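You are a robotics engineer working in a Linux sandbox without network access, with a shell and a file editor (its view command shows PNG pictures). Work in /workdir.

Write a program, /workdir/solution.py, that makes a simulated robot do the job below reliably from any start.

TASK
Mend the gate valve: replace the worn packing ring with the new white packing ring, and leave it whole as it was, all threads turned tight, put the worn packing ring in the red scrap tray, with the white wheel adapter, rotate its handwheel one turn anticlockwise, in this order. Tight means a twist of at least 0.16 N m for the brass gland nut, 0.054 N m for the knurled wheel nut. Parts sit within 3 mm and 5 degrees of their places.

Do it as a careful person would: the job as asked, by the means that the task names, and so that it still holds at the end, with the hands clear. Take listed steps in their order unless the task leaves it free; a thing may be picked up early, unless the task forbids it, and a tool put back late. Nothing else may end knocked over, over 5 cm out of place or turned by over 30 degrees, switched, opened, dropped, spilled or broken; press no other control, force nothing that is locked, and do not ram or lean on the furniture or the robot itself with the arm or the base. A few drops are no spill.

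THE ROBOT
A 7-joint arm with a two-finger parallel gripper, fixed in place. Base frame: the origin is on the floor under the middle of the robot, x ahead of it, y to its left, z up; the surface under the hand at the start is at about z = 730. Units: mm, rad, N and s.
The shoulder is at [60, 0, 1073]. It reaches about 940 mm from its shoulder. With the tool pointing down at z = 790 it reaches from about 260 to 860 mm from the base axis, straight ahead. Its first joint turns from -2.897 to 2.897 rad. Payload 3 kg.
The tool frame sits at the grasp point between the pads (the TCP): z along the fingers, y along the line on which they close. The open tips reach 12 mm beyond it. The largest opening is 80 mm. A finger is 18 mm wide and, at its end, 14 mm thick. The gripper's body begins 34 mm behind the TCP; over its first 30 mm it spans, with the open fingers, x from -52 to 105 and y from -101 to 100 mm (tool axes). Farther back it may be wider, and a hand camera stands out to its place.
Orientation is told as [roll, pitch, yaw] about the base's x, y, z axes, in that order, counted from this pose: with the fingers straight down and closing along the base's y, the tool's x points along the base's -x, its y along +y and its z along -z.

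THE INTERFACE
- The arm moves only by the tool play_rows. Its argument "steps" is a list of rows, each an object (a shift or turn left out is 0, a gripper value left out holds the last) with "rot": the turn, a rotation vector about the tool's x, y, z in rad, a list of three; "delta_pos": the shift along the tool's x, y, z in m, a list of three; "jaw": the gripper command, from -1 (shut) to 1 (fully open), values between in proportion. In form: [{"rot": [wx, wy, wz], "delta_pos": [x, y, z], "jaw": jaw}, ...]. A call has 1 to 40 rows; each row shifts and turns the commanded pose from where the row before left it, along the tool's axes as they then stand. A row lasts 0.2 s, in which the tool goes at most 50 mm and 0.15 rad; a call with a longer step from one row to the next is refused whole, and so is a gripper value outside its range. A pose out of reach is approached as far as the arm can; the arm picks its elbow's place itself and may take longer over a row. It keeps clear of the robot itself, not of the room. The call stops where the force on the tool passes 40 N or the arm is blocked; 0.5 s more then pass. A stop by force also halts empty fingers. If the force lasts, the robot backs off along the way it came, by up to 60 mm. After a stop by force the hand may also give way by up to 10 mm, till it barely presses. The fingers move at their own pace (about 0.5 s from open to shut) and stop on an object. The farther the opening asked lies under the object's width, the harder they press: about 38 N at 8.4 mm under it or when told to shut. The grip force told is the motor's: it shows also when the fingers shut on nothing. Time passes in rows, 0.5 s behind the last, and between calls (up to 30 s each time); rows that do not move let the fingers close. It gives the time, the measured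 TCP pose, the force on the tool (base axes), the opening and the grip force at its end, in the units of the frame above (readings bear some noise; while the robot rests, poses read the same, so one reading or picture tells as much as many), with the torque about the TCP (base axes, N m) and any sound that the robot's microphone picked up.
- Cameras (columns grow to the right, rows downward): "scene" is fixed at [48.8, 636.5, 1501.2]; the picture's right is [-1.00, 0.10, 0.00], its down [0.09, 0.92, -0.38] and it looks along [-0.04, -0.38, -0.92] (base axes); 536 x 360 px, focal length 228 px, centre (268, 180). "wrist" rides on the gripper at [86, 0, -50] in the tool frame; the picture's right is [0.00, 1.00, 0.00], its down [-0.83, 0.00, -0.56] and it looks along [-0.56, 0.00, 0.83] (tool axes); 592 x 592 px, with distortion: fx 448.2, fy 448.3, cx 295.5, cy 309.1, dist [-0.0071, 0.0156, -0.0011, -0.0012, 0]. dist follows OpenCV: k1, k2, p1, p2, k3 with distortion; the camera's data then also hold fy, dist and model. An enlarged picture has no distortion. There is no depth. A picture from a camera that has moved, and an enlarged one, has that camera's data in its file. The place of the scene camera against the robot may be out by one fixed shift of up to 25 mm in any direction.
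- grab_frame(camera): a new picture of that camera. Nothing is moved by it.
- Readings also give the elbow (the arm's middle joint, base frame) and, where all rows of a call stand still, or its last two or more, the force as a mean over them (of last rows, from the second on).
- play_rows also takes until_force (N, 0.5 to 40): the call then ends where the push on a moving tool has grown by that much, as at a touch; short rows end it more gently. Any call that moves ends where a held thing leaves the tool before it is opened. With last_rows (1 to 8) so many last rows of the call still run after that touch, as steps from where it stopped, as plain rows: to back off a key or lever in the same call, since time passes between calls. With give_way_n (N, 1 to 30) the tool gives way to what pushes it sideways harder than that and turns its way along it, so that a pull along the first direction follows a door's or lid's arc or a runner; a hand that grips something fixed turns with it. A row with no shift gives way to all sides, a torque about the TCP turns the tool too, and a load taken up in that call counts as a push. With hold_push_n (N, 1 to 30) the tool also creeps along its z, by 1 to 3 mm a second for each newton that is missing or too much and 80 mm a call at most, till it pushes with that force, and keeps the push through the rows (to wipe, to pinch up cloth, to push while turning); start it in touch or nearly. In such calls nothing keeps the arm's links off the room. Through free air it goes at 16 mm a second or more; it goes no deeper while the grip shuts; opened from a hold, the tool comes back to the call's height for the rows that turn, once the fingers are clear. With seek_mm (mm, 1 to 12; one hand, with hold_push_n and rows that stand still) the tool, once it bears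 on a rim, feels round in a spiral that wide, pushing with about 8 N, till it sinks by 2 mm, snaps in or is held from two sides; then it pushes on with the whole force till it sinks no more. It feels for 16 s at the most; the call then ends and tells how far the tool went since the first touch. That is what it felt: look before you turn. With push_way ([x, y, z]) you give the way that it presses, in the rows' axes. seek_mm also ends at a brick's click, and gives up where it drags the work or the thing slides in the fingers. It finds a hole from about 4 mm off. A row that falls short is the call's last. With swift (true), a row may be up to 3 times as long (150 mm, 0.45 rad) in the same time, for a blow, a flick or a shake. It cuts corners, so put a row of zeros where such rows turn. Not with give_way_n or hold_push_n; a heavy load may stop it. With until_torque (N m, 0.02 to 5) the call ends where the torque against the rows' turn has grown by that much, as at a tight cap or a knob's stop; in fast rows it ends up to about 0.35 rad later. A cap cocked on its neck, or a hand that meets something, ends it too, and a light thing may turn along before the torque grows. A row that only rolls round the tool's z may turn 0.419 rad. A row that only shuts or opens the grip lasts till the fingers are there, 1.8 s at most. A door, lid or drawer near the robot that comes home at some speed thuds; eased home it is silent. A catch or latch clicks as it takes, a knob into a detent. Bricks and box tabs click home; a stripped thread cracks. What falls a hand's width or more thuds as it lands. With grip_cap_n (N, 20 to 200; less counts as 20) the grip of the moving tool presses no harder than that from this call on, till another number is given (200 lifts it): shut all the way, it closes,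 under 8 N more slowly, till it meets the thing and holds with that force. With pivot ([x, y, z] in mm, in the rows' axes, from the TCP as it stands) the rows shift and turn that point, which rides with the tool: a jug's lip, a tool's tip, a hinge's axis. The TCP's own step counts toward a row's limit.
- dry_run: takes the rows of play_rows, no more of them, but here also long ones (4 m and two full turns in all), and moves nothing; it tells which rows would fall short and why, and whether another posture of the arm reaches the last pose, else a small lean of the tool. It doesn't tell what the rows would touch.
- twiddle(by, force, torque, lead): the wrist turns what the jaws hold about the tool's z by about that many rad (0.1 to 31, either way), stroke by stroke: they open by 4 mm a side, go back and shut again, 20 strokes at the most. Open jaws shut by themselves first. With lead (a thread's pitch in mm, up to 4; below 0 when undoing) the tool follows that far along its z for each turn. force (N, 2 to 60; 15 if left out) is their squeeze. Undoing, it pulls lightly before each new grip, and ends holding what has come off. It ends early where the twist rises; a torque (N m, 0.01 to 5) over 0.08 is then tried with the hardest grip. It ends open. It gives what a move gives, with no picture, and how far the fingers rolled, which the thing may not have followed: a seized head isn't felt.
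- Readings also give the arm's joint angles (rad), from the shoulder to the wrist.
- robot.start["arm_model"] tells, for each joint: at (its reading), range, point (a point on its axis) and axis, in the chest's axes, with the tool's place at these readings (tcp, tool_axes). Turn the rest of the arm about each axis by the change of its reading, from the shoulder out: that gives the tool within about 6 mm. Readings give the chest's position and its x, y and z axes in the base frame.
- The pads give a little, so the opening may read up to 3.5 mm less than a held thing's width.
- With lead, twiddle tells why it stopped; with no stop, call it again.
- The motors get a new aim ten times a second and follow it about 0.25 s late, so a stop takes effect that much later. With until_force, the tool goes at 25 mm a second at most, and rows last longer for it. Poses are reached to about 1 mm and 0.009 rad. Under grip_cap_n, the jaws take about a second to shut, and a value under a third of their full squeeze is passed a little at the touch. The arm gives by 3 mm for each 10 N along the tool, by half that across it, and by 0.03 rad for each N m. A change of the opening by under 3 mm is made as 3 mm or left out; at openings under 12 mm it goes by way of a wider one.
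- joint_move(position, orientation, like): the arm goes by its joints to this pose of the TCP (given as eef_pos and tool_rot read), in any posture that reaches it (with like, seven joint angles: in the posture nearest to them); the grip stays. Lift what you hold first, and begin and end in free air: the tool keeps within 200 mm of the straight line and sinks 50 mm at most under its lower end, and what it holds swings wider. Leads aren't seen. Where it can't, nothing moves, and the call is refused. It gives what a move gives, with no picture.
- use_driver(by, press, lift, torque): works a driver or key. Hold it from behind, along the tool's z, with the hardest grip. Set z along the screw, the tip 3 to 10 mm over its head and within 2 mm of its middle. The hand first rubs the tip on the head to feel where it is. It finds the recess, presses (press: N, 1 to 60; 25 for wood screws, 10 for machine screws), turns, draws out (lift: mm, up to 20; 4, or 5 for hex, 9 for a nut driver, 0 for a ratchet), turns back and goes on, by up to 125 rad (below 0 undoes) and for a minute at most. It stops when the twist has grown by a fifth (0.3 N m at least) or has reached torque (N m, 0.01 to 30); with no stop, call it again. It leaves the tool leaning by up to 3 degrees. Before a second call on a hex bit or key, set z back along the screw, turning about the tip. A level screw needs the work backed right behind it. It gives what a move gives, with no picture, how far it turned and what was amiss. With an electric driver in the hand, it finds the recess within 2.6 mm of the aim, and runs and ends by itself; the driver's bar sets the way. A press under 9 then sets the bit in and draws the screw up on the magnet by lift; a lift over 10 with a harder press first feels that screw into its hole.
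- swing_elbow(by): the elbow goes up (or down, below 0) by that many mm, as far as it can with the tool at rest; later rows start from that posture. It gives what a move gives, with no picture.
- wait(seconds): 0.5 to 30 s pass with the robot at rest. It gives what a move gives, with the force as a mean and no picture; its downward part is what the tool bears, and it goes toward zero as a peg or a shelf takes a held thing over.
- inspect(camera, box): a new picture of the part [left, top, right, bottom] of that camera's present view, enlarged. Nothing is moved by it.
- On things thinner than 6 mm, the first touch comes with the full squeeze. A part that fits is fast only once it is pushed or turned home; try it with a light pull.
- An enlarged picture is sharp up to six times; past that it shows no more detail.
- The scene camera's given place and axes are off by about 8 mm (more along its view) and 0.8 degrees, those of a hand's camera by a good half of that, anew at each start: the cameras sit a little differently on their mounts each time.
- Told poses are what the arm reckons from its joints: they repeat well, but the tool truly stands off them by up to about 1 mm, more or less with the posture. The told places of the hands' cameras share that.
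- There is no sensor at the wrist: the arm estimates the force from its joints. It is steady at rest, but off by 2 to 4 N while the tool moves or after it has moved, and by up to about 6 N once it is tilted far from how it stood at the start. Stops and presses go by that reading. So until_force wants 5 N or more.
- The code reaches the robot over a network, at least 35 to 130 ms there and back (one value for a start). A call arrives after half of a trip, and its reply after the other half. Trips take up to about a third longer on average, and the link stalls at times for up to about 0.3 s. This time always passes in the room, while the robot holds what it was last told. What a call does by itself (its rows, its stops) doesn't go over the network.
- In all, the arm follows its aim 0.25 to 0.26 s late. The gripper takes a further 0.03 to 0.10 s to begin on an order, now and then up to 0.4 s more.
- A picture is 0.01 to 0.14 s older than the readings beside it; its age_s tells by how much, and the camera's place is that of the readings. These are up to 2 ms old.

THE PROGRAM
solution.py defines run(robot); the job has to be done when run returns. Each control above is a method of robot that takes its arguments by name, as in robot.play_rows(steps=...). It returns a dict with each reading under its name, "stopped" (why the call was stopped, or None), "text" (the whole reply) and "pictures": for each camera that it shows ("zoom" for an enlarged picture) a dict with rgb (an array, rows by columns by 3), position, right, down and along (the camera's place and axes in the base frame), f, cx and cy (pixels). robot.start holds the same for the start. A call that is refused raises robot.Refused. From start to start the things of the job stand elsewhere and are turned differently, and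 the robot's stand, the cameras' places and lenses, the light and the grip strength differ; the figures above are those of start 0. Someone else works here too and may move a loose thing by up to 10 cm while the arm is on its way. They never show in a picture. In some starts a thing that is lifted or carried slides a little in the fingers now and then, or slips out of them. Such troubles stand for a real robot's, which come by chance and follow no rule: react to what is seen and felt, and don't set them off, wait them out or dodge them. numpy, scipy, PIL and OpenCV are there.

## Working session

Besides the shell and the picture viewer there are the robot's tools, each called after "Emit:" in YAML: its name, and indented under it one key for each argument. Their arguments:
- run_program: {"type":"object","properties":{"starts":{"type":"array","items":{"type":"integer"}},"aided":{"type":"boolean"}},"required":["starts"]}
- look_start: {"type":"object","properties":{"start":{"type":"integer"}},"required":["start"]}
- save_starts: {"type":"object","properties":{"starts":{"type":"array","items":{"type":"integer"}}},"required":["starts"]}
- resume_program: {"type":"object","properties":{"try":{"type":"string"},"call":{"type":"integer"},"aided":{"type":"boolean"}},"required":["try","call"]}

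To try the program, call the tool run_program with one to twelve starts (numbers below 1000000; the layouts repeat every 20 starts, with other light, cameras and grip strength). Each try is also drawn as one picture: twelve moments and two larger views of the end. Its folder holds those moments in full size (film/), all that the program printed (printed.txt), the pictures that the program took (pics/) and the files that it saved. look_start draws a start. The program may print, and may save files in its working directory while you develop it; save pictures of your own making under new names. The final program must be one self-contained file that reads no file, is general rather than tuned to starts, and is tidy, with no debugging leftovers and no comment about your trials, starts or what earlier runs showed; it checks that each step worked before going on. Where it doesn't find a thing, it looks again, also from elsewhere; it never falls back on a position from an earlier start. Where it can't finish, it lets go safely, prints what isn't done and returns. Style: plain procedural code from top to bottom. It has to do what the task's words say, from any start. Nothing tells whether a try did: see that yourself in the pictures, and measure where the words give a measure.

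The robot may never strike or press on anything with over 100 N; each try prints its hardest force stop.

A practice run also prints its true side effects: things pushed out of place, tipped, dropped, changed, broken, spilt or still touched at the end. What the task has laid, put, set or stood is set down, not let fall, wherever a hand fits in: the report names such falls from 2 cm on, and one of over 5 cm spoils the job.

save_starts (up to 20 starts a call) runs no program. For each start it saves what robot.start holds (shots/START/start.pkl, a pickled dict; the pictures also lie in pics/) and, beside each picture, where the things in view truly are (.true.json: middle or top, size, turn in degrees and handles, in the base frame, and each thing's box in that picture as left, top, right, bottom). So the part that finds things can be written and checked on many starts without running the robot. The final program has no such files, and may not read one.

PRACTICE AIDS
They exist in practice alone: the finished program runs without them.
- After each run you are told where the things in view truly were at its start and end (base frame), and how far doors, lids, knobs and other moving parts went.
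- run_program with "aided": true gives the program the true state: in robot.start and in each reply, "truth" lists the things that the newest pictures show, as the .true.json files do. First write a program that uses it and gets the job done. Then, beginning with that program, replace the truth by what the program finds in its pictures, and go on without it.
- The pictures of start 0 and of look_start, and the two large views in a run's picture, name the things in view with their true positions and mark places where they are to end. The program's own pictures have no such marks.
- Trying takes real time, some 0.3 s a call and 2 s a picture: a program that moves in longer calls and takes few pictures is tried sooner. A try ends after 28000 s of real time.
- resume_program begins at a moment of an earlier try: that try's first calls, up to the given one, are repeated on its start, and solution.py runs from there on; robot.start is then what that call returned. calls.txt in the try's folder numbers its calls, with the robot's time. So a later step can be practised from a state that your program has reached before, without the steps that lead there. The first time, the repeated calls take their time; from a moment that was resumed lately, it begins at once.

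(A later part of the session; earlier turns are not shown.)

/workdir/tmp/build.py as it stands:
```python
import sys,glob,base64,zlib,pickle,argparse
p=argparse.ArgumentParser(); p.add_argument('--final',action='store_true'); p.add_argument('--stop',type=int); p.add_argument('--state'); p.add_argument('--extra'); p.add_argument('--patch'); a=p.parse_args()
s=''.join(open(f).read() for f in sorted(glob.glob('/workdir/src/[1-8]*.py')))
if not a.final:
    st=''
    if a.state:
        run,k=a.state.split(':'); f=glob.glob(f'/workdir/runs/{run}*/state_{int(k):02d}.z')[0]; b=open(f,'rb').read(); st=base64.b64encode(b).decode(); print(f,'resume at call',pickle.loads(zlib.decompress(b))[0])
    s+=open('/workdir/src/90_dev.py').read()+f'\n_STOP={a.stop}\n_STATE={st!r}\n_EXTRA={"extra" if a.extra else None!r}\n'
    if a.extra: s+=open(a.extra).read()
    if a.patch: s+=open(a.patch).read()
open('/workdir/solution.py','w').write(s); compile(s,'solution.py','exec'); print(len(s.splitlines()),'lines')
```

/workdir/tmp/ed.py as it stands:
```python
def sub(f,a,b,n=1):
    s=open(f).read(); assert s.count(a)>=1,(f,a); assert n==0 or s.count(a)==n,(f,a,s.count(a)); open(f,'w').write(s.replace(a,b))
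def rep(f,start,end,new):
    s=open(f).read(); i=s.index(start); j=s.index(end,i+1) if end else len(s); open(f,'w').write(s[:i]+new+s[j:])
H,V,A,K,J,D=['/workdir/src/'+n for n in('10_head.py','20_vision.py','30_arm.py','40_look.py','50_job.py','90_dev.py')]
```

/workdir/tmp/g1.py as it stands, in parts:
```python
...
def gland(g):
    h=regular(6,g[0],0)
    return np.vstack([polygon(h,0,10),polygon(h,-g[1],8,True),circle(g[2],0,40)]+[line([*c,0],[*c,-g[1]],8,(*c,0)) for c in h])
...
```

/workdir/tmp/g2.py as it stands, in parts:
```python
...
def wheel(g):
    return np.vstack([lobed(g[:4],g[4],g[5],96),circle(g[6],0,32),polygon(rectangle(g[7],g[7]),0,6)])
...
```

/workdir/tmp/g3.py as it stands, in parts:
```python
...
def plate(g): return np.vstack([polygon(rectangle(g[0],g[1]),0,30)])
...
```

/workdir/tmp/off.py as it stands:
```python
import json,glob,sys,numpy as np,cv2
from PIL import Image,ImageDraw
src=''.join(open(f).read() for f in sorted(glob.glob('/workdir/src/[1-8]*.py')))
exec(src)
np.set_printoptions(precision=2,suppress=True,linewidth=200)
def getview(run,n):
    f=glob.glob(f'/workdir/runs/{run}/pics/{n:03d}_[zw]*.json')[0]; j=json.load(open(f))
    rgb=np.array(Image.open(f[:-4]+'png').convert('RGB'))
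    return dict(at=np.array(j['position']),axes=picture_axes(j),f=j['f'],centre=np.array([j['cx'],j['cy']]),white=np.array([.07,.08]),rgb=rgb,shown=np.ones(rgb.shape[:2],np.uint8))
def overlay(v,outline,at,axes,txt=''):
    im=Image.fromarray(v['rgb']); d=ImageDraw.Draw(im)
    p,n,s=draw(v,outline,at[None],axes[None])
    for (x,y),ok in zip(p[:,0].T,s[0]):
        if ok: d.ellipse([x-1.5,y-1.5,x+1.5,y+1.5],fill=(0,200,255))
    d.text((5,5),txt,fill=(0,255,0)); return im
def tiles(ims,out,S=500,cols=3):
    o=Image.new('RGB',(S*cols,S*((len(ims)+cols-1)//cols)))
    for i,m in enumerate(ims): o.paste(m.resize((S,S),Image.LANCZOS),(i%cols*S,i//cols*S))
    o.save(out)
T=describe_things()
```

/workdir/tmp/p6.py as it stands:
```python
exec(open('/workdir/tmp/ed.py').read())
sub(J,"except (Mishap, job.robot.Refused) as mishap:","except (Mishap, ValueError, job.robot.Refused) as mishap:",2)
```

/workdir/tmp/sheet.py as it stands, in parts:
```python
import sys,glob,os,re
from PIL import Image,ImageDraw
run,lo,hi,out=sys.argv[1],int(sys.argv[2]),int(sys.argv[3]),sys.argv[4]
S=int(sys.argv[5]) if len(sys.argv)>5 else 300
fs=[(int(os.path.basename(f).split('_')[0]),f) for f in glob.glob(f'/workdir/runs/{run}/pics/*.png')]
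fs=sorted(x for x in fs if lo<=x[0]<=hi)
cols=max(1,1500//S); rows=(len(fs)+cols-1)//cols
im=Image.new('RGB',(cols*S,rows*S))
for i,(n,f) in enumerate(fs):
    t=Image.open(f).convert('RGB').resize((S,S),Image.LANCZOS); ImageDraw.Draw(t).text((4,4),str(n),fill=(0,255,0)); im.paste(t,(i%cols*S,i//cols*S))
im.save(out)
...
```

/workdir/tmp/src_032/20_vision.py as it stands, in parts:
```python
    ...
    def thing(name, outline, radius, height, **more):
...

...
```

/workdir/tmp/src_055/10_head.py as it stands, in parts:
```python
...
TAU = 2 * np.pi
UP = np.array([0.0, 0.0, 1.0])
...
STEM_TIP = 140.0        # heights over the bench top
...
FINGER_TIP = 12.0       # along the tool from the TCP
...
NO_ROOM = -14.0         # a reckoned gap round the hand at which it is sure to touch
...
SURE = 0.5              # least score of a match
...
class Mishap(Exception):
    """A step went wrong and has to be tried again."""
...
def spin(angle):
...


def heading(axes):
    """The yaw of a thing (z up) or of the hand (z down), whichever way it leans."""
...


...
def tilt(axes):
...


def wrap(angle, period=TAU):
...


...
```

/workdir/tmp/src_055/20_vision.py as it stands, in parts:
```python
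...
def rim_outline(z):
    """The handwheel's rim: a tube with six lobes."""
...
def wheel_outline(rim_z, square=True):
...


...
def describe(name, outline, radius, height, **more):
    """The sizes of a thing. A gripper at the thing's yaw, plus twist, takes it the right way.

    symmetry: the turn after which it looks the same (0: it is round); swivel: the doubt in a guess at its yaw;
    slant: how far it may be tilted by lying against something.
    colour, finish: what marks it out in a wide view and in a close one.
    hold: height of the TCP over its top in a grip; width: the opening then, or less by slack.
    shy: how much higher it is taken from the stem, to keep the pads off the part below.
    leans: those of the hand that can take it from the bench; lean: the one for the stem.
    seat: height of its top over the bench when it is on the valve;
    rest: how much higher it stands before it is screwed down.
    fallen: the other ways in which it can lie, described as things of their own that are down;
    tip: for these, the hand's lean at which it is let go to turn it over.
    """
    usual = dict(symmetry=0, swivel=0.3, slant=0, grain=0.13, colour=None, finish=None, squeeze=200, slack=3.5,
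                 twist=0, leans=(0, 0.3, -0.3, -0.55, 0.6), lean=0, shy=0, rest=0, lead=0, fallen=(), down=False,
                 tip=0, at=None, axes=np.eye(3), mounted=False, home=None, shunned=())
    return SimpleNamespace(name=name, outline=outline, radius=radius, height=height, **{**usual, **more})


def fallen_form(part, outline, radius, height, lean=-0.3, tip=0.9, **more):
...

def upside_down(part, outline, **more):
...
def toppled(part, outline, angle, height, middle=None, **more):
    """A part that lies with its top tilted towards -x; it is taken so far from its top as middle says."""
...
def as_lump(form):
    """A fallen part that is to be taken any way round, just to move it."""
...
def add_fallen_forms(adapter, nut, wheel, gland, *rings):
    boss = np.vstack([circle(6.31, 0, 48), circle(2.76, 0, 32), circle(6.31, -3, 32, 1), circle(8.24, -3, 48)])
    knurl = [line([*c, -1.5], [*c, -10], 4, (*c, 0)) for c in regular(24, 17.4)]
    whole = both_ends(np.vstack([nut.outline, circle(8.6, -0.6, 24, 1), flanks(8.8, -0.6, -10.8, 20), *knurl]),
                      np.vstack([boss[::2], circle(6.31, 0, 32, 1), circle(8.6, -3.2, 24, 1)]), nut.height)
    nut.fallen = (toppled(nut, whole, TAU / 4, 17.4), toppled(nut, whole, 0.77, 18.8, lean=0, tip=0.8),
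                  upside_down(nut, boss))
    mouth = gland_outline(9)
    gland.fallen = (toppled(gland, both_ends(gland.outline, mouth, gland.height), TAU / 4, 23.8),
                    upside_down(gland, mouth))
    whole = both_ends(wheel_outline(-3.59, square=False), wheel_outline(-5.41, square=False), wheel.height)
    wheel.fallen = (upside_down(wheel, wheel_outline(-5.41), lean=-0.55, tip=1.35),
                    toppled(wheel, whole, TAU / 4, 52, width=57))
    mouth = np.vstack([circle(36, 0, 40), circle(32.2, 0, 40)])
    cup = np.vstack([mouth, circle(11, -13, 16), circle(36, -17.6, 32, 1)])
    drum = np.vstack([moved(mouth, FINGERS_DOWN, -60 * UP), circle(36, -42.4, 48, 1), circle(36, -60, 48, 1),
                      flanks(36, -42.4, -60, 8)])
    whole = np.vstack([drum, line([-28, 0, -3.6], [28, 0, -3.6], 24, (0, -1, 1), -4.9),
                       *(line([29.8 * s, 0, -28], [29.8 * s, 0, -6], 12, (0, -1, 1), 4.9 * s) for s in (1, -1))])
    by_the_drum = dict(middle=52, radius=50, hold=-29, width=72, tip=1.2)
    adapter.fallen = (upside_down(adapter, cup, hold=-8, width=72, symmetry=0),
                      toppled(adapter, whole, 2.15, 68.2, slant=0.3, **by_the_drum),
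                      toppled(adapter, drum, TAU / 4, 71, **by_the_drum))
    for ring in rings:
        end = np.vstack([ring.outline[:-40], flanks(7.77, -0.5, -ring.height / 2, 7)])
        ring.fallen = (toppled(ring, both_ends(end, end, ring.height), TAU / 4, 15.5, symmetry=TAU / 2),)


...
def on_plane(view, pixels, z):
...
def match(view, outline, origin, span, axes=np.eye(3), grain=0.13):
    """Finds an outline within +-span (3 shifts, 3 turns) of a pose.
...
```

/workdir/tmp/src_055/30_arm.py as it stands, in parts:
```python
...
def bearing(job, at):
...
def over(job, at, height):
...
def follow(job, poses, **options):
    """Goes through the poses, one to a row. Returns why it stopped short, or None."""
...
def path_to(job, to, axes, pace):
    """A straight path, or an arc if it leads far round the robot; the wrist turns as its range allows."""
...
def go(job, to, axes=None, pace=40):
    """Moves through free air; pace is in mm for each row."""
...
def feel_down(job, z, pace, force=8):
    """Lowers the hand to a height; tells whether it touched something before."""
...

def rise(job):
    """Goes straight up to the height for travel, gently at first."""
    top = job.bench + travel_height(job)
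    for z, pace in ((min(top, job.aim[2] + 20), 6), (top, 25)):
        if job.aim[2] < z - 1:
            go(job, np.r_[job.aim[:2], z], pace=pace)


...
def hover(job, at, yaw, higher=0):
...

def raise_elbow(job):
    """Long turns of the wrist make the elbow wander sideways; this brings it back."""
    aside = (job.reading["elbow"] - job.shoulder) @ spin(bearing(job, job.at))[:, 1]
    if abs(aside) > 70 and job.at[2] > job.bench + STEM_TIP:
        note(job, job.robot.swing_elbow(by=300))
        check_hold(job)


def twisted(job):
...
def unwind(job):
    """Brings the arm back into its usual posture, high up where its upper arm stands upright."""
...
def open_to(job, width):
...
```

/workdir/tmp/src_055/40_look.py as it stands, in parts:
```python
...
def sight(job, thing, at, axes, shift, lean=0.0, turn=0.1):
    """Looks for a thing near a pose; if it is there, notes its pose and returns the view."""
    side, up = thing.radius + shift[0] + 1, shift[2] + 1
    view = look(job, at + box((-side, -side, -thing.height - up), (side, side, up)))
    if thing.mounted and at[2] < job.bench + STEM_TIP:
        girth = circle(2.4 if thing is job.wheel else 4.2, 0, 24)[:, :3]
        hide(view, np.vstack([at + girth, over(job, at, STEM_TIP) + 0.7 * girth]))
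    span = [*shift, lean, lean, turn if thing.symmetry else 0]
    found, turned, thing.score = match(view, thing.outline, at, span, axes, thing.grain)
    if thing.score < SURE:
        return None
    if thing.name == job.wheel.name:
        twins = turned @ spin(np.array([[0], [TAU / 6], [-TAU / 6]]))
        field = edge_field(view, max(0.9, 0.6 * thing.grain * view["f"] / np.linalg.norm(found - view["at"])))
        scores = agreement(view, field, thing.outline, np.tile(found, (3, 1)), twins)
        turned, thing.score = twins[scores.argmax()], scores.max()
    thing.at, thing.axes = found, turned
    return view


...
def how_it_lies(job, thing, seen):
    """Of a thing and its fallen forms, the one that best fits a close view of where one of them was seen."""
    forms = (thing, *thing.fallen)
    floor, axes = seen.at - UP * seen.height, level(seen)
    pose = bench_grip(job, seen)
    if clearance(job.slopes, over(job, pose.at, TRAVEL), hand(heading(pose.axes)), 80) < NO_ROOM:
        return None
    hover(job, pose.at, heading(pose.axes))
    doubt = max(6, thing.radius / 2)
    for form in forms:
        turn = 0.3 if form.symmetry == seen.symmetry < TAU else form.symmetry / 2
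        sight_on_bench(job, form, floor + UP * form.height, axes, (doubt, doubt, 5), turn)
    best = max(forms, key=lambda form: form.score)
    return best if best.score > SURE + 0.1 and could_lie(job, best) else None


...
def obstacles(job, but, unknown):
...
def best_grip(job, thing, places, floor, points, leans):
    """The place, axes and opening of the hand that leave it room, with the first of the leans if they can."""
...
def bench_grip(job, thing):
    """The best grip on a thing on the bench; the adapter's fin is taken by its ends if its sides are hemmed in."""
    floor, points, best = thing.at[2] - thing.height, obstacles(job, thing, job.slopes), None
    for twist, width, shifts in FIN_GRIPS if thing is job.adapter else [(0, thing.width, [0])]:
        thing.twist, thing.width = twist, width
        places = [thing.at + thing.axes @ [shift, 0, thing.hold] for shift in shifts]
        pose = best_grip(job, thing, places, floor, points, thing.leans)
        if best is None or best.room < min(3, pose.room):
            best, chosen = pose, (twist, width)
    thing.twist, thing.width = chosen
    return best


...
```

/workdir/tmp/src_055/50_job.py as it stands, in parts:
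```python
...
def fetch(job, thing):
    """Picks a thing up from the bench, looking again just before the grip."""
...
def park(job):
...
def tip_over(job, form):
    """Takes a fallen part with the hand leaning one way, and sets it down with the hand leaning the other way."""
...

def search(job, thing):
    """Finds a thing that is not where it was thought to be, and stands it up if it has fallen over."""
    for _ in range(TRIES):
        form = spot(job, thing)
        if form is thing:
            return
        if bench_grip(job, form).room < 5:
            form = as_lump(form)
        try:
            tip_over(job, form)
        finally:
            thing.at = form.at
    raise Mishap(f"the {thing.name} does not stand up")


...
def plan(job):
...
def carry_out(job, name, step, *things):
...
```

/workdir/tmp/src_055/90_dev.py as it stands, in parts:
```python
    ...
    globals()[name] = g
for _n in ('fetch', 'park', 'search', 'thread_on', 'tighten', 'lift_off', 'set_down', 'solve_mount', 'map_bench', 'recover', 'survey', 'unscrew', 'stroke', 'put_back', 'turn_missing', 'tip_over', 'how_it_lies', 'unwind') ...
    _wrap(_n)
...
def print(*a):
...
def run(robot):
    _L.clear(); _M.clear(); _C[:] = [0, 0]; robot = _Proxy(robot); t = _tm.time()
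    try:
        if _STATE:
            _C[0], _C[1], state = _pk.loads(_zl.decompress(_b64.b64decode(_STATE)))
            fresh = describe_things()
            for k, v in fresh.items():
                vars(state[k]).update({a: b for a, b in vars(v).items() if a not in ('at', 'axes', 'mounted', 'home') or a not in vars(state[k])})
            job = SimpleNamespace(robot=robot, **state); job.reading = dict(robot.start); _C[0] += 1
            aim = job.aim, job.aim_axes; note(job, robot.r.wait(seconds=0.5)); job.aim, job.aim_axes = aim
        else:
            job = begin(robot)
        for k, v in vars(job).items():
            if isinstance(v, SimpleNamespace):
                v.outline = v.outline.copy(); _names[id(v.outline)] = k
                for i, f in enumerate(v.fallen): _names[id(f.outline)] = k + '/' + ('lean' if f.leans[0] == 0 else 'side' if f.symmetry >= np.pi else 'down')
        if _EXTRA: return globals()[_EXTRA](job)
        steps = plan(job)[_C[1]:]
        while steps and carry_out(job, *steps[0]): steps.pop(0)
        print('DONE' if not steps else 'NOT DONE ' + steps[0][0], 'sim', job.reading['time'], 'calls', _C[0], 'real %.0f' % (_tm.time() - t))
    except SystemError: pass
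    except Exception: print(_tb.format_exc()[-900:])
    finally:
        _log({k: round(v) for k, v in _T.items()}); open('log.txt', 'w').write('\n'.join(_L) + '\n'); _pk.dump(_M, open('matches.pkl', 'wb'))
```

```bash
cd /workdir && cat > tmp/e60.py <<'EOF'
exec(open('/workdir/tmp/ed.py').read())
sub(V,'''    wheel.fallen = (upside_down(wheel, wheel_outline(-5.41), lean=-0.55, tip=1.35),
                    toppled(wheel, whole, TAU / 4, 52, width=57))
''','''    propped = [fallen_form(wheel, wheel_outline(rim_z), 29, 20, lean=0, tip=0, hold=0, slant=0.6, slack=5)
               for rim_z in (-3.59, -5.41)]
    wheel.fallen = (upside_down(wheel, wheel_outline(-5.41), lean=-0.55, tip=1.35), *propped,
                    toppled(wheel, whole, TAU / 4, 52, width=57))
''')
sub(K,'''    best = max(forms, key=lambda form: form.score)
''','''    best = max(forms, key=lambda form: form.score - 0.25 * form.slant)
''')
sub(K,'''    floor, points, best = thing.at[2] - thing.height, obstacles(job, thing, job.slopes), None
''','''    floor, points, best = max(job.bench, thing.at[2] - thing.height), obstacles(job, thing, job.slopes), None
    downhill = thing.axes[:, 2] * thing.axes[2, 2] - UP
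''')
sub(K,'''        pose = best_grip(job, thing, places, floor, points, thing.leans)
''','''        if thing.slant and not thing.tip:
            places += [places[0] + k * downhill for k in (8, 16)]
        pose = best_grip(job, thing, places, floor, points, thing.leans)
''')
sub(A,'''def raise_elbow(job):
    """Long turns of the wrist make the elbow wander sideways; this brings it back."""
    aside = (job.reading["elbow"] - job.shoulder) @ spin(bearing(job, job.at))[:, 1]
    if abs(aside) > 70 and job.at[2] > job.bench + STEM_TIP:
''','''def elbow_astray(job):
    return abs((job.reading["elbow"] - job.shoulder) @ spin(bearing(job, job.at))[:, 1]) > 70


def raise_elbow(job):
    """Long turns of the wrist make the elbow wander sideways; this brings it back."""
    if elbow_astray(job) and job.at[2] > job.bench + STEM_TIP:
''')
sub(J,'''            rise(job)
            if job.held is job.adapter and attempt == 0:
''','''            rise(job)
            raise_elbow(job)
            if elbow_astray(job) or twisted(job):
                unwind(job)
            if job.held is job.adapter and attempt == 0:
''')
EOF
python3 tmp/e60.py && cat > tmp/t_prop2.py <<'EOF'
exec(open('/workdir/tmp/off.py').read())
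import time
job=SimpleNamespace(held=None,bench=730.,valve=np.array([400.,513,873]),shoulder=np.array([60.,0,1073]),slopes=np.empty((0,3)),holder=np.array([223.,718,730]),**T)
job.plate.axes=spin(-np.pi/4); job.gland.mounted=True
v=getview('056_start124',216)
f=job.wheel.fallen[1]
c=on_plane(v,np.array(v['rgb'].shape[1::-1])/2,750)
for g in (job.wheel,)+job.wheel.fallen:
    sl=g.slant; r=match(v,g.outline,c,[14+20*sl,14+20*sl,12+20*sl,sl,sl,0.6],np.eye(3),g.grain); print(r[0],tilt(r[1]),r[2])
f.at,f.axes,_=match(v,f.outline,c,[26,26,24,.6,.6,0.6],np.eye(3),0.3)
print((f.at-job.valve)@job.plate.axes, heading(f.axes)+np.pi/4)
for g in (f,as_lump(f)):
    t=time.time(); p=bench_grip(job,g)
    print((p.at-over(job,job.valve,0))@job.plate.axes,'yaw %.2f lean %.2f open %.0f room %.1f'%(heading(p.axes)+np.pi/4,np.arcsin(p.axes[2,0]),p.opening,p.room),p.axes[:,2]@job.plate.axes,time.time()-t)
EOF
python3 tmp/t_prop2.py
```

```text
[353.9 639.8 741.7] 0.0 0.3812453595869972
[354.92 639.97 738.07] 1.4901161193847656e-08 0.3813576301637697
[352.75 639.41 752.56] 0.5133935489201872 0.7205375730348677
[355.32 640.81 741.06] 0.42445152413499027 0.6494413121140558
[344.83 632.7  737.34] 0.0 0.35658668171733215
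[-122.8    55.97 -120.44] 1.111780711854989
[-122.88   62.82   18.7 ] yaw 3.21 lean 0.00 open 69 room -5.7 [ 0.  0. -1.] 0.02068614959716797
[-122.88   62.82   18.7 ] yaw 1.66 lean 0.30 open 68 room 1.9 [ 0.03 -0.29 -0.96] 0.49799180030822754
```

```bash
cd /workdir && cat > tmp/t_prop.py <<'EOF'
exec(open('/workdir/tmp/off.py').read())
import time
from multiprocessing import Pool
run='056_start124'
O=dict(rim=rim_outline(-4.5),hub=wheel_outline(-4.5,False),up=wheel_outline(-3.59),dn=wheel_outline(-5.41),up0=wheel_outline(-3.59,False))
def one(a):
    n,name=a
    v=getview(run,n); sl=0.6
    c=on_plane(v,np.array(v['rgb'].shape[1::-1])/2,730+18)
    at,ax,s=match(v,O[name],c,[14+20*sl,14+20*sl,12+20*sl,sl,sl,0.6],np.eye(3),0.3)
    return f'{n} {name:4s} {at} tilt {tilt(ax):.2f} score {s:.2f} {ax[:,2]} yaw {wrap(heading(ax),TAU/6):.2f}'
with Pool(4) as p:
    for r in p.map(one,[(n,k) for k in O for n in (194,200,206,216,224)]): print(r)
EOF
python3 tmp/t_prop.py; nproc
```

```text
194 rim  [350.64 641.9  748.61] tilt 0.50 score 0.90 [0.35 0.33 0.88] yaw 0.31
200 rim  [356.13 640.99 752.42] tilt 0.50 score 0.86 [0.35 0.33 0.88] yaw 0.30
206 rim  [350.47 641.76 748.78] tilt 0.50 score 0.89 [0.35 0.32 0.88] yaw 0.31
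216 rim  [353.11 639.83 752.28] tilt 0.51 score 0.88 [0.33 0.36 0.87] yaw 0.31
224 rim  [352.07 638.98 755.6 ] tilt 0.52 score 0.86 [0.35 0.36 0.87] yaw 0.31
194 hub  [350.42 642.65 746.79] tilt 0.50 score 0.83 [0.36 0.32 0.88] yaw 0.32
200 hub  [354.72 641.9  750.12] tilt 0.50 score 0.83 [0.36 0.31 0.88] yaw 0.30
206 hub  [350.24 642.17 747.46] tilt 0.49 score 0.83 [0.36 0.31 0.88] yaw 0.30
216 hub  [353.37 639.83 750.06] tilt 0.48 score 0.86 [0.32 0.34 0.89] yaw 0.32
224 hub  [363.28 649.25 743.07] tilt 0.69 score 0.64 [0.45 0.45 0.77] yaw 0.32
194 up   [351.1  638.44 754.15] tilt 0.52 score 0.68 [0.35 0.36 0.87] yaw 0.32
200 up   [355.97 640.83 751.93] tilt 0.51 score 0.67 [0.35 0.34 0.87] yaw 0.30
206 up   [350.96 639.73 752.24] tilt 0.52 score 0.69 [0.35 0.35 0.87] yaw 0.32
216 up   [352.79 639.42 752.39] tilt 0.51 score 0.72 [0.34 0.35 0.87] yaw 0.33
224 up   [384.95 669.5  708.94] tilt 0.83 score 0.73 [0.56 0.48 0.68] yaw 0.30
194 dn   [350.38 642.18 747.87] tilt 0.45 score 0.61 [0.31 0.3  0.9 ] yaw 0.32
200 dn   [349.28 645.94 741.61] tilt 0.48 score 0.62 [0.38 0.26 0.89] yaw 0.31
206 dn   [350.18 642.57 746.95] tilt 0.48 score 0.60 [0.36 0.28 0.89] yaw 0.29
216 dn   [355.43 640.87 740.39] tilt 0.42 score 0.65 [0.29 0.29 0.91] yaw 0.31
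224 dn   [374.6  662.17 728.41] tilt 0.83 score 0.74 [0.57 0.47 0.67] yaw 0.30
194 up0  [350.91 639.38 752.33] tilt 0.52 score 0.83 [0.35 0.35 0.87] yaw 0.31
200 up0  [356.01 640.81 751.99] tilt 0.51 score 0.81 [0.35 0.34 0.87] yaw 0.30
206 up0  [350.99 639.7  752.3 ] tilt 0.52 score 0.83 [0.35 0.35 0.87] yaw 0.32
216 up0  [352.82 639.43 752.29] tilt 0.51 score 0.88 [0.34 0.35 0.87] yaw 0.33
224 up0  [351.85 638.7  754.75] tilt 0.52 score 0.85 [0.35 0.36 0.87] yaw 0.31
2
```

```bash
cd /workdir && cat > tmp/e61.py <<'EOF'
exec(open('/workdir/tmp/ed.py').read())
sub(V,'''    propped = [fallen_form(wheel, wheel_outline(rim_z), 29, 20, lean=0, tip=0, hold=0, slant=0.6, slack=5)
               for rim_z in (-3.59, -5.41)]
    wheel.fallen = (upside_down(wheel, wheel_outline(-5.41), lean=-0.55, tip=1.35), *propped,
''','''    propped = fallen_form(wheel, rim_outline(0), 29, 15, lean=0, tip=0, hold=4, slant=0.6, slack=5)
    wheel.fallen = (upside_down(wheel, wheel_outline(-5.41), lean=-0.55, tip=1.35), propped,
''')
sub(K,'''    if thing.name == job.wheel.name:
''','''    if thing.name == job.wheel.name and not thing.slant:
''')
EOF
python3 tmp/e61.py; python3 tmp/t_prop2.py; cat > tmp/t_prop3.py <<'EOF'
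exec(open('/workdir/tmp/off.py').read())
from multiprocessing import Pool
import os
O=rim_outline(0)
jobs=[]
run='056_start124'
for n in (215,223,199):
    for d in ((0,0),(40,30),(-40,30),(40,-30),(-30,-30)): jobs.append((run,n,np.array([262.+d[0],830+d[1],748])))
for r,n,c in (('055_start104',684,(262,830)),('055_start105',687,(346,653))):
    for d in ((0,0),(40,30),(-40,30),(40,-30),(-30,-30)): jobs.append((r,n,np.array([c[0]+d[0],c[1]+d[1],748.])))
for n in (194,206):
    v=getview(run,n)
    for px in ((100,100),(400,60),(300,480)): jobs.append((run,n,on_plane(v,np.array(px),748)))
def one(a):
    r,n,c=a
    try: v=getview(r,n)
    except IndexError: return 'none'
    at,ax,s=match(v,O,c,[26,26,24,.6,.6,0.6],np.eye(3),0.3)
    return f'{n} {at} tilt {tilt(ax):.2f} score {s:.2f}'
with Pool(2) as p:
    for r in p.map(one,jobs): print(r)
EOF
python3 tmp/t_prop3.py; grep -h -B8 "^.*LIES wheel" runs/04*/log.txt runs/05*/log.txt 2>/dev/null | grep -E "match wheel|LIES" | cut -c1-70 | tail -30
```

```text
[353.9 639.8 741.7] 0.0 0.3812453595869972
[354.92 639.97 738.07] 1.4901161193847656e-08 0.3813576301637697
[351.65 638.23 748.22] 0.5050170208820007 0.8780913893499953
[344.83 632.7  737.34] 0.0 0.35658668171733215
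[-122.74   54.36 -124.78] 1.0998360296309384
[-123.06   63.06   17.98] yaw 3.19 lean 0.00 open 69 room -6.1 [ 0.  0. -1.] 0.024267911911010742
[-123.06   63.06   18.65] yaw 1.66 lean 0.30 open 68 room 2.2 [ 0.03 -0.29 -0.96] 0.6075806617736816
215 [237.08 855.16 763.88] tilt 0.74 score 0.72
215 [302.42 865.28 724.79] tilt 0.84 score 0.43
215 [220.11 881.69 726.13] tilt 0.73 score 0.74
215 [291.69 776.83 733.34] tilt 0.78 score 0.36
215 [243.22 825.41 748.99] tilt 0.68 score 0.25
223 [235.7  801.73 732.66] tilt 0.84 score 0.79
223 [321.19 861.42 724.42] tilt 0.60 score 0.39
223 [221.29 836.84 724.1 ] tilt 0.84 score 0.78
223 [300.28 798.94 725.43] tilt 0.82 score 0.60
223 [230.92 787.51 749.23] tilt 0.85 score 0.81
199 [254.67 854.73 746.58] tilt 0.65 score 0.00
199 [274.24 837.23 763.99] tilt 0.66 score 0.00
199 [233.45 880.85 723.61] tilt 0.64 score 0.00
199 [287.08 771.28 751.64] tilt 0.64 score 0.79
199 [259.36 796.78 723.32] tilt 0.70 score 0.00
684 [289.22 845.25 764.11] tilt 0.81 score 0.63
684 [312.13 857.23 731.01] tilt 0.81 score 0.65
684 [220.34 882.67 738.24] tilt 0.72 score 0.64
684 [297.56 824.   769.66] tilt 0.81 score 0.68
684 [255.57 813.7  731.34] tilt 0.29 score 0.38
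687 [327.17 663.45 768.95] tilt 0.49 score 0.39
687 [410.38 705.25 774.18] tilt 0.63 score 0.33
687 [327.14 663.33 769.36] tilt 0.49 score 0.39
687 [370.31 631.22 775.16] tilt 0.69 score 0.34
687 [331.71 625.8  773.66] tilt 0.59 score 0.34
194 [356.03 598.89 727.77] tilt 0.81 score 0.49
194 [313.34 621.68 771.45] tilt 0.76 score 0.48
194 [346.93 650.89 729.53] tilt 0.54 score 0.71
206 [349.19 589.25 765.92] tilt 0.66 score 0.40
206 [312.47 622.8  769.38] tilt 0.66 score 0.38
206 [346.68 649.85 731.23] tilt 0.62 score 0.62
[545] match wheel/side  score 0.31 [285.   280.56 777.07] d [-8.09 -1.
[545] LIES wheel
[162] match wheel  score 0.72 [312.96 658.39 730.48] d [  1.14   5.84 
[164] match wheel  score 0.89 [312.89 658.22 734.98] d [ 1.07  2.9  -3
[165] match wheel/down  score 0.82 [312.94 657.97 736.47] d [ 1.12  2.
[166] match wheel/side  score 0.35 [298.92 651.42 776.22] d [-12.9   -
[166] LIES wheel
[300] match wheel  score 0.73 [ 342.67 -298.66  731.93] d [  3.53  -4.
[302] match wheel  score 0.89 [ 342.52 -298.24  734.93] d [ 1.85 -1.9 
[303] match wheel/down  score 0.83 [ 341.99 -297.53  736.44] d [ 1.32 
[304] match wheel/side  score 0.33 [ 331.88 -285.56  782.09] d [-8.78 
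[304] LIES wheel
[206] match wheel  score 0.02 [578.73 422.77 743.35] d [6.61 5.42 3.84
[210] match wheel  score 0.72 [623.89 469.56 733.85] d [  4.65   5.09 
[212] match wheel  score 0.90 [623.01 468.24 734.85] d [ 1.65  0.94 -4
[213] match wheel/down  score 0.83 [622.16 467.5  736.68] d [ 0.8   0.
[214] match wheel/side  score 0.36 [622.91 457.   775.63] d [  1.55 -1
[214] LIES wheel
[208] match wheel  score 0.04 [518.36 361.92 745.83] d [-5.26 -7.25  6
[212] match wheel  score 0.73 [575.39 420.38 733.36] d [  4.65   4.09 
[214] match wheel  score 0.90 [574.08 419.9  734.39] d [ 1.37  1.83 -4
[215] match wheel/down  score 0.84 [573.48 419.18 736.79] d [ 0.78  1.
[216] match wheel/side  score 0.32 [563.13 408.45 785.25] d [-9.57 -9.
[216] LIES wheel
[552] match wheel  score 0.05 [487.07 344.88 743.19] d [-7.68  3.98  3
[556] match wheel  score 0.72 [545.59 391.55 734.98] d [  3.71   3.53 
[558] match wheel  score 0.90 [544.91 392.09 734.37] d [ 1.3   2.2  -4
[559] match wheel/down  score 0.85 [544.69 391.61 736.07] d [ 1.07  1.
[560] match wheel/side  score 0.34 [548.79 380.94 779.76] d [ 5.17 -8.
[560] LIES wheel
```

```bash
cd /workdir && cat > tmp/e62.py <<'EOF'
exec(open('/workdir/tmp/ed.py').read())
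sub(V,'''    propped = fallen_form(wheel, rim_outline(0), 29, 15, lean=0, tip=0, hold=4, slant=0.6, slack=5)
''','''    propped = describe(wheel.name, rim_outline(0), 29, 15, hold=FINGER_TIP, width=0, symmetry=TAU / 6, swivel=0.6,
                       slant=0.6, grain=0.3, colour="red", down=True, propped=True)
''')
sub(V,'''    tip: for these, the hand's lean at which it is let go to turn it over.
''','''    tip: for these, the hand's lean at which it is let go to turn it over;
    propped: one of these that rests on something at one side, and is drawn off that instead.
''')
sub(V,'''                 tip=0, at=None,''','''                 tip=0, propped=False, at=None,''')
sub(K,'''    best = max(forms, key=lambda form: form.score - 0.25 * form.slant)
''','''    best = max(forms, key=lambda form: form.score)
''')
sub(K,'''    floor, points, best = max(job.bench, thing.at[2] - thing.height), obstacles(job, thing, job.slopes), None
    downhill = thing.axes[:, 2] * thing.axes[2, 2] - UP
''','''    floor, points, best = thing.at[2] - thing.height, obstacles(job, thing, job.slopes), None
''')
sub(K,'''        if thing.slant and not thing.tip:
            places += [places[0] + k * downhill for k in (8, 16)]
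''','')
sub(K,'''    if thing.score < SURE:
        return None
    if thing.name == job.wheel.name and not thing.slant:
''','''    thing.score -= 0.4 * thing.slant ** 2    # what is free to tilt fits more easily
    if thing.score < SURE:
        return None
    if thing.name == job.wheel.name and not thing.propped:
''')
sub(J,'''def search(job, thing):
''','''def draw_flat(job, form):
    """Presses the shut fingers on a propped part and draws it away from its prop."""
    away = np.r_[form.axes[:2, 2], 0] / max(0.01, np.sin(tilt(form.axes)))
    form.at = form.at + 7 * away
    pose = bench_grip(job, form)
    if pose.room < NO_ROOM:
        raise Mishap(f"there is no room for the hand at the {form.name}")
    hover(job, pose.at, heading(pose.axes))
    open_to(job, 0)
    go(job, pose.at + UP * 22, pose.axes, pace=25)
    if feel_down(job, job.bench + FINGER_TIP + 6, pace=2, force=6):
        follow(job, path_to(job, job.aim + 30 * away, job.aim_axes, 2), hold_push_n=6)
        job.aim, job.aim_axes = job.at, job.axes
    rise(job)


def search(job, thing):
''')
sub(J,'''        if bench_grip(job, form).room < 5:
            form = as_lump(form)
        try:
            tip_over(job, form)
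''','''        if not form.propped and bench_grip(job, form).room < 5:
            form = as_lump(form)
        try:
            (draw_flat if form.propped else tip_over)(job, form)
''')
sub(D,"'tip_over', 'how_it_lies'","'tip_over', 'draw_flat', 'how_it_lies'")
sub(D,"k + '/' + ('lean' if","k + '/' + ('prop' if f.propped else 'lean' if")
EOF
python3 tmp/e62.py && diff -r tmp/src_055 src; python3 tmp/build.py --stop 3
```

```text
diff -r tmp/src_055/20_vision.py src/20_vision.py
122c122,123
<     tip: for these, the hand's lean at which it is let go to turn it over.
---
>     tip: for these, the hand's lean at which it is let go to turn it over;
>     propped: one of these that rests on something at one side, and is drawn off that instead.
126c127
<                  tip=0, at=None, axes=np.eye(3), mounted=False, home=None, shunned=())
---
>                  tip=0, propped=False, at=None, axes=np.eye(3), mounted=False, home=None, shunned=())
167c168,170
<     wheel.fallen = (upside_down(wheel, wheel_outline(-5.41), lean=-0.55, tip=1.35),
---
>     propped = describe(wheel.name, rim_outline(0), 29, 15, hold=FINGER_TIP, width=0, symmetry=TAU / 6, swivel=0.6,
>                        slant=0.6, grain=0.3, colour="red", down=True, propped=True)
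>     wheel.fallen = (upside_down(wheel, wheel_outline(-5.41), lean=-0.55, tip=1.35), propped,
diff -r tmp/src_055/30_arm.py src/30_arm.py
178a179,182
> def elbow_astray(job):
>     return abs((job.reading["elbow"] - job.shoulder) @ spin(bearing(job, job.at))[:, 1]) > 70
> 
> 
181,182c185
<     aside = (job.reading["elbow"] - job.shoulder) @ spin(bearing(job, job.at))[:, 1]
<     if abs(aside) > 70 and job.at[2] > job.bench + STEM_TIP:
---
>     if elbow_astray(job) and job.at[2] > job.bench + STEM_TIP:
diff -r tmp/src_055/40_look.py src/40_look.py
44a45
>     thing.score -= 0.4 * thing.slant ** 2    # what is free to tilt fits more easily
47c48
<     if thing.name == job.wheel.name:
---
>     if thing.name == job.wheel.name and not thing.propped:
diff -r tmp/src_055/50_job.py src/50_job.py
115a116,131
> def draw_flat(job, form):
>     """Presses the shut fingers on a propped part and draws it away from its prop."""
>     away = np.r_[form.axes[:2, 2], 0] / max(0.01, np.sin(tilt(form.axes)))
>     form.at = form.at + 7 * away
>     pose = bench_grip(job, form)
>     if pose.room < NO_ROOM:
>         raise Mishap(f"there is no room for the hand at the {form.name}")
>     hover(job, pose.at, heading(pose.axes))
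>     open_to(job, 0)
>     go(job, pose.at + UP * 22, pose.axes, pace=25)
>     if feel_down(job, job.bench + FINGER_TIP + 6, pace=2, force=6):
>         follow(job, path_to(job, job.aim + 30 * away, job.aim_axes, 2), hold_push_n=6)
>         job.aim, job.aim_axes = job.at, job.axes
>     rise(job)
> 
> 
122c138
<         if bench_grip(job, form).room < 5:
---
>         if not form.propped and bench_grip(job, form).room < 5:
125c141
<             tip_over(job, form)
---
>             (draw_flat if form.propped else tip_over)(job, form)
398a415,417
>             raise_elbow(job)
>             if elbow_astray(job) or twisted(job):
>                 unwind(job)
diff -r tmp/src_055/90_dev.py src/90_dev.py
43c43
< for _n in ('fetch', 'park', 'search', 'thread_on', 'tighten', 'lift_off', 'set_down', 'solve_mount', 'map_bench', 'recover', 'survey', 'unscrew', 'stroke', 'put_back', 'turn_missing', 'tip_over', 'how_it_lies', 'unwind'):
---
> for _n in ('fetch', 'park', 'search', 'thread_on', 'tighten', 'lift_off', 'set_down', 'solve_mount', 'map_bench', 'recover', 'survey', 'unscrew', 'stroke', 'put_back', 'turn_missing', 'tip_over', 'draw_flat', 'how_it_lies', 'unwind'):
82c82
<                 for i, f in enumerate(v.fallen): _names[id(f.outline)] = k + '/' + ('lean' if f.leans[0] == 0 else 'side' if f.symmetry >= np.pi else 'down')
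---
>                 for i, f in enumerate(v.fallen): _names[id(f.outline)] = k + '/' + ('prop' if f.propped else 'lean' if f.leans[0] == 0 else 'side' if f.symmetry >= np.pi else 'down')
1720 lines
```

Emit:
run_program:
  starts: [124]

```text
start 124: the program ran to its end; ended at 208 s after 171 calls; force stops 0; side effects: none; picture: runs/057_start124/film.png
truly, at the start (base frame, mm): red practice handwheel middle [400.0, 513.0, 855.0], turned -45.0 degrees; red scrap tray top [262.0, 830.0, 734.0], turned 122.0 degrees; white wheel adapter middle [599.0, 523.0, 760.0], turned 27.0 degrees
truly, at the end (base frame, mm): brass gland nut middle [400.0, 513.0, 824.0], turned -45.0 degrees; red practice handwheel middle [640.0, 358.0, 735.0], turned -88.0 degrees; white wheel adapter middle [599.0, 523.0, 760.0], turned 27.0 degrees; yellow ring carton middle [831.0, 110.0, 739.0], turned 35.0 degrees; leaflet middle [679.0, 736.0, 863.0], turned -49.0 degrees; blue kit box inner wall middle [917.0, 52.0, 731.0], turned to 0.0 degrees (shut 90.0, open 0.0)
truly, parts that move: brass valve stem turns from 0 (shut) to 1440 (open) degrees: -0 at the start, -0 to -0 on the way, -0 at the end; blue kit box inner wall turns from 90 (shut) to 0 (open) degrees: 0 at the start, 0 to 0 on the way, 0 at the end; blue kit box wall top turns from 90 (shut) to 0 (open) degrees: 0 at the start, 0 to 0 on the way, 0 at the end
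```

```bash
cd /workdir && cat > tmp/x_prop.py <<'EOF'

def extra(job):
    job.aim, job.aim_axes = job.at, job.axes
    job.wheel.mounted = False; job.wheel.at = over(job, job.at, 9)
    job.square = heading(job.wheel.axes)
    for k, v in vars(job).items():
        if isinstance(v, SimpleNamespace): v.propped = False
    print(carry_out(job, *plan(job)[2]))
    print(job.wheel.at, carry_out(job, 'again', lambda job: (fetch(job, job.wheel), park(job))))
EOF
python3 tmp/build.py --state 057_start124:2 --extra tmp/x_prop.py
```

```text
/workdir/runs/057_start124/state_02.z resume at call 133
1729 lines
```

Emit:
resume_program:
  try: "056_start124"
  call: 164

```text
start 124: the program ran to its end; ended at 281 s after 64 calls; force stops 0; side effects: none; picture: runs/058_start124/film.png
truly, at the start (base frame, mm): red practice handwheel middle [400.0, 513.0, 855.0], turned -45.0 degrees; red scrap tray top [262.0, 830.0, 734.0], turned 122.0 degrees; white wheel adapter middle [599.0, 523.0, 760.0], turned 27.0 degrees
truly, at the end (base frame, mm): brass gland nut middle [400.0, 513.0, 824.0], turned -45.0 degrees; red practice handwheel middle [625.0, 353.0, 735.0], turned 64.0 degrees; white wheel adapter middle [599.0, 523.0, 760.0], turned 27.0 degrees; yellow ring carton middle [831.0, 110.0, 739.0], turned 35.0 degrees; leaflet middle [679.0, 736.0, 863.0], turned -49.0 degrees
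truly, parts that move: brass valve stem turns from 0 (shut) to 1440 (open) degrees: -0 at the start, -0 to -0 on the way, -0 at the end; blue kit box inner wall turns from 90 (shut) to 0 (open) degrees: 0 at the start, 0 to 0 on the way, 0 at the end; blue kit box wall top turns from 90 (shut) to 0 (open) degrees: 0 at the start, 0 to 0 on the way, 0 at the end
True
[369.13 661.53 739.8 ] True
```

```bash
cd /workdir && cut -c1-230 runs/058_start124/log.txt; python3 tmp/sheet.py 058_start124 190 300 tmp/s.png 250
```

```text
[134] STEP take the handwheel off t 196.4 [ 0.5  0.4  0.5  1.7 -0.2  1.1  0.1]
[134] search handwheel
[137] match wheel  score 0.29 [352.75 655.13 735.47] d [ -0.22  10.21 -10.33] rpy [ 0.   0.  14.7] span [14. 12.  0.] 1.3s
[138] match wheel/down  score 0.33 [352.41 648.17 748.78] d [-0.56  1.22  2.98] rpy [ 0.   0.  17.9] span [14. 12.  0.] 1.7s
[139] match wheel/prop  score 0.89 [351.63 644.65 743.67] d [ 2.72 11.91 -8.13] rpy [-13.7  25.5  14.6] span [26.  24.   0.6] 0.9s
[139] how_it_lies handwheel handwheel
[139] grip [355.78 648.65 754.19] wrist 0.21 lean 0.00 roll 0.00 open 10 room 3.7
[141] match wheel  score 0.26 [352.64 648.55 737.48] d [ 1.01  3.9  -0.19] rpy [ 0.   0.  20.1] span [14.5  5.   0. ] 0.9s
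[142] match wheel/down  score 0.29 [352.57 646.49 741.73] d [0.94 1.84 4.06] rpy [ 0.   0.  15.7] span [14.5  5.   0. ] 0.7s
[143] match wheel/prop  score 0.90 [351.69 642.83 746.54] d [ 0.06 -1.82  2.87] rpy [-13.5  25.7  14.9] span [26.5 17.   0.6] 1.1s
[144] match wheel/side  score 0.43 [347.74 639.84 783.14] d [-3.89 -4.81  2.47] rpy [ 0.   0.  58.1] span [14.5  5.   0. ] 2.3s
[144] LIES wheel/prop
[144] draw_flat handwheel
[144] grip [360.9  651.7  757.05] wrist -0.82 lean 0.00 roll 0.00 open 20 room 7.0
[148]     play_rows {'until_force': 6} t 218.5 [362.1, 652.6, 763.9] [-0.007, 0.0, 0.316] F [-1.7, 0.5, 1.0] Tz -0.05 w 0.0     stop: stopped in row 12: the force on the tool changed by as much 
[149]     play_rows {'hold_push_n': 6} t 222.1 [383.5, 673.7, 753.2] [-0.002, 0.0, 0.318] F [-3.6, -0.6, 5.6] Tz -0.09 w 0.0     stop: 
[155] match wheel  score 0.73 [370.36 663.94 733.49] d [  3.05   5.67 -12.31] rpy [ 0.   0.  17.2] span [14. 12.  0.] 1.3s
[155] how_it_lies handwheel handwheel
[155] grip [369.06 661.42 746.22] wrist -0.83 lean 0.30 roll 0.00 open 69 room 5.9
[157] match wheel  score 0.89 [370.91 662.08 735.28] d [ 1.85  0.66 -4.52] rpy [ 0.   0.  77.1] span [14.5  5.   0. ] 0.9s
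[158] match wheel/down  score 0.85 [370.44 662.06 736.3 ] d [ 1.38  0.64 -3.5 ] rpy [ 0.   0.  77.1] span [14.5  5.   0. ] 0.8s
[159] match wheel/prop  score 0.89 [371.96 662.55 728.52] d [  2.9    1.13 -17.28] rpy [-2.1 -1.2 77. ] span [26.5 17.   0.6] 0.9s
[160] match wheel/side  score 0.31 [355.06 650.81 788.84] d [-14.   -10.61   6.04] rpy [   0.     0.  -147.6] span [14.5  5.   0. ] 2.7s
[160] LIES wheel
[160] PRINT True
[160] STEP again t 232.2 [ 0.9  0.8  0.3  1.4 -0.2  1.   1. ]
[160] fetch handwheel
[160] grip [369.13 661.53 746.22] wrist -0.84 lean 0.30 roll 0.00 open 69 room 6.0
[163] match wheel  score 0.90 [370.95 662.07 735.61] d [ 1.82  0.54 -4.19] rpy [ 0.  0. 77.] span [8. 4. 0.] 0.5s
[165] match wheel  score 0.83 [369.57 662.01 739.73] d [ 0.27  0.46 -0.07] rpy [ 0.   0.  77.1] span [3. 3. 0.] 0.5s
[176]     play_rows {'grip_cap_n': 200} t 253.5 [369.7, 661.5, 745.5] [-0.003, 0.298, 0.291] F [-2.3, 0.8, 0.7] Tz -0.19 w 50.0     stop: 
[178] park
[178] place [624.84 352.94 730.8 ] [272.39  45.01] r 666 wrist -0.50 lean 0.30 0.0s
[180] set_down [624.84 352.94 730.8 ] 1.1105162018211963 65
[186] match wheel HELD score 0.80 [623.08 352.63 770.22] d [-1.59 -0.63 -1.58] rpy [ 5.9  2.5 63.4] span [3.   5.   0.12] 0.4s
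[191] match wheel HELD score 0.81 [625.05 352.84 771.67] d [-0.04  0.   -0.01] rpy [ 0.4  0.8 63.7] span [3.   5.   0.12] 0.4s
[197] PRINT [369.13 661.53 739.8 ] True
[197] {'play_rows': 100, 'inspect': 31, 'grab_frame': 1}
19
```

View /workdir/tmp/s.png

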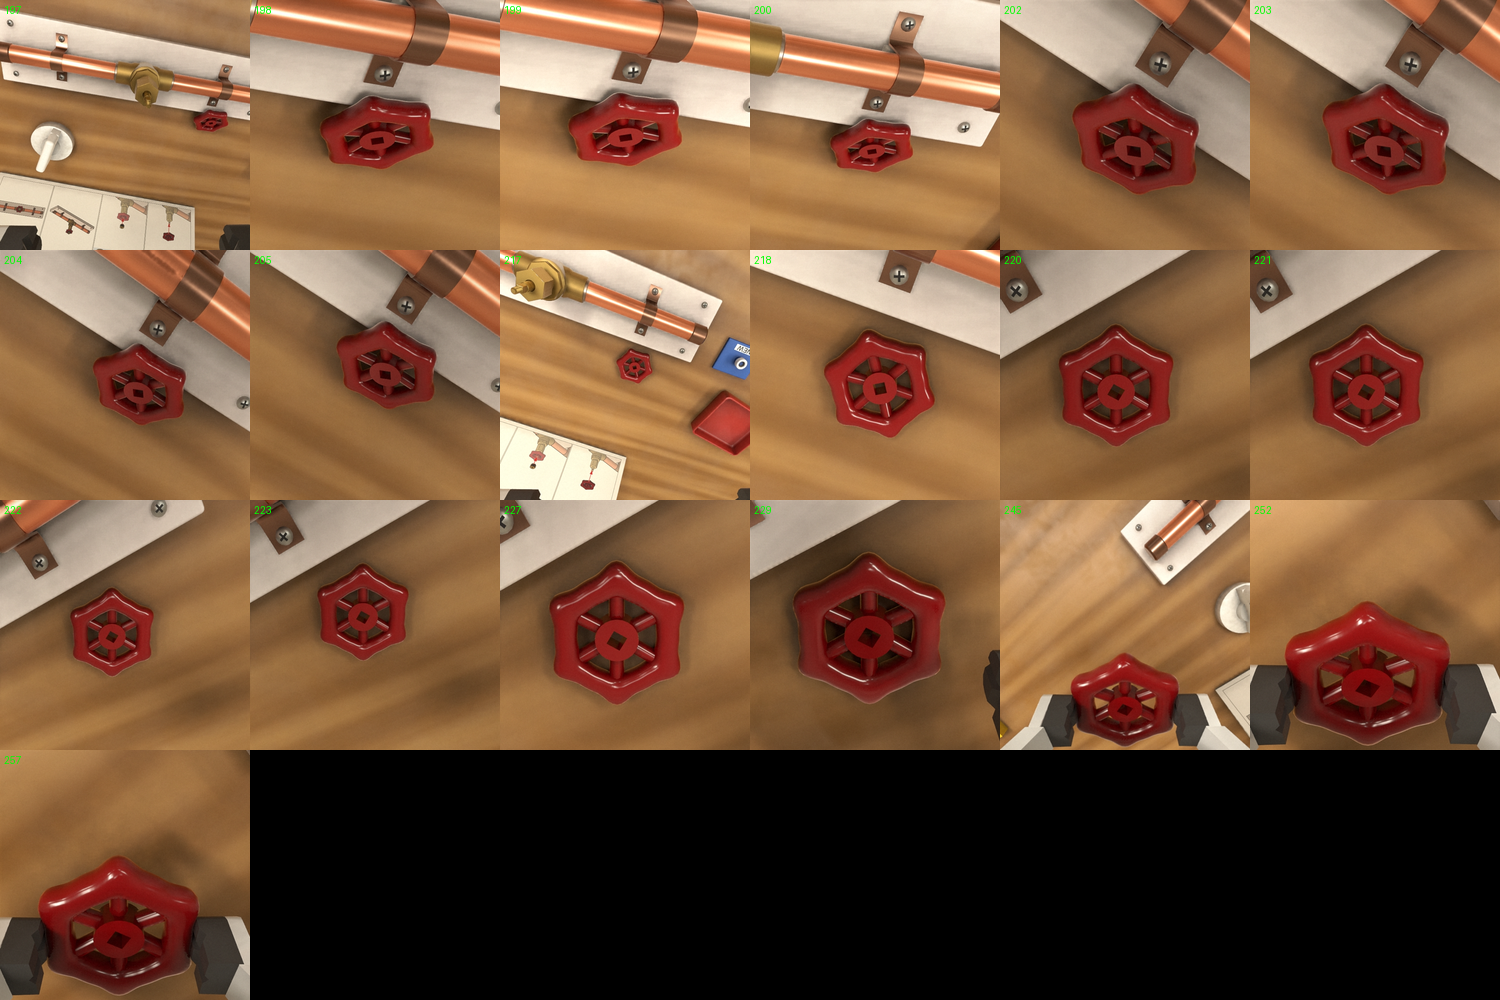

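```bash
cd /workdir && python3 tmp/build.py --final && cp solution.py tmp/final_059.py && rm -rf tmp/src_059 && cp -r src tmp/src_059 && awk 'length>120' solution.py | wc -l; grep -n "open(\|pickle\|truth" solution.py
```

```text
1626 lines
0
```

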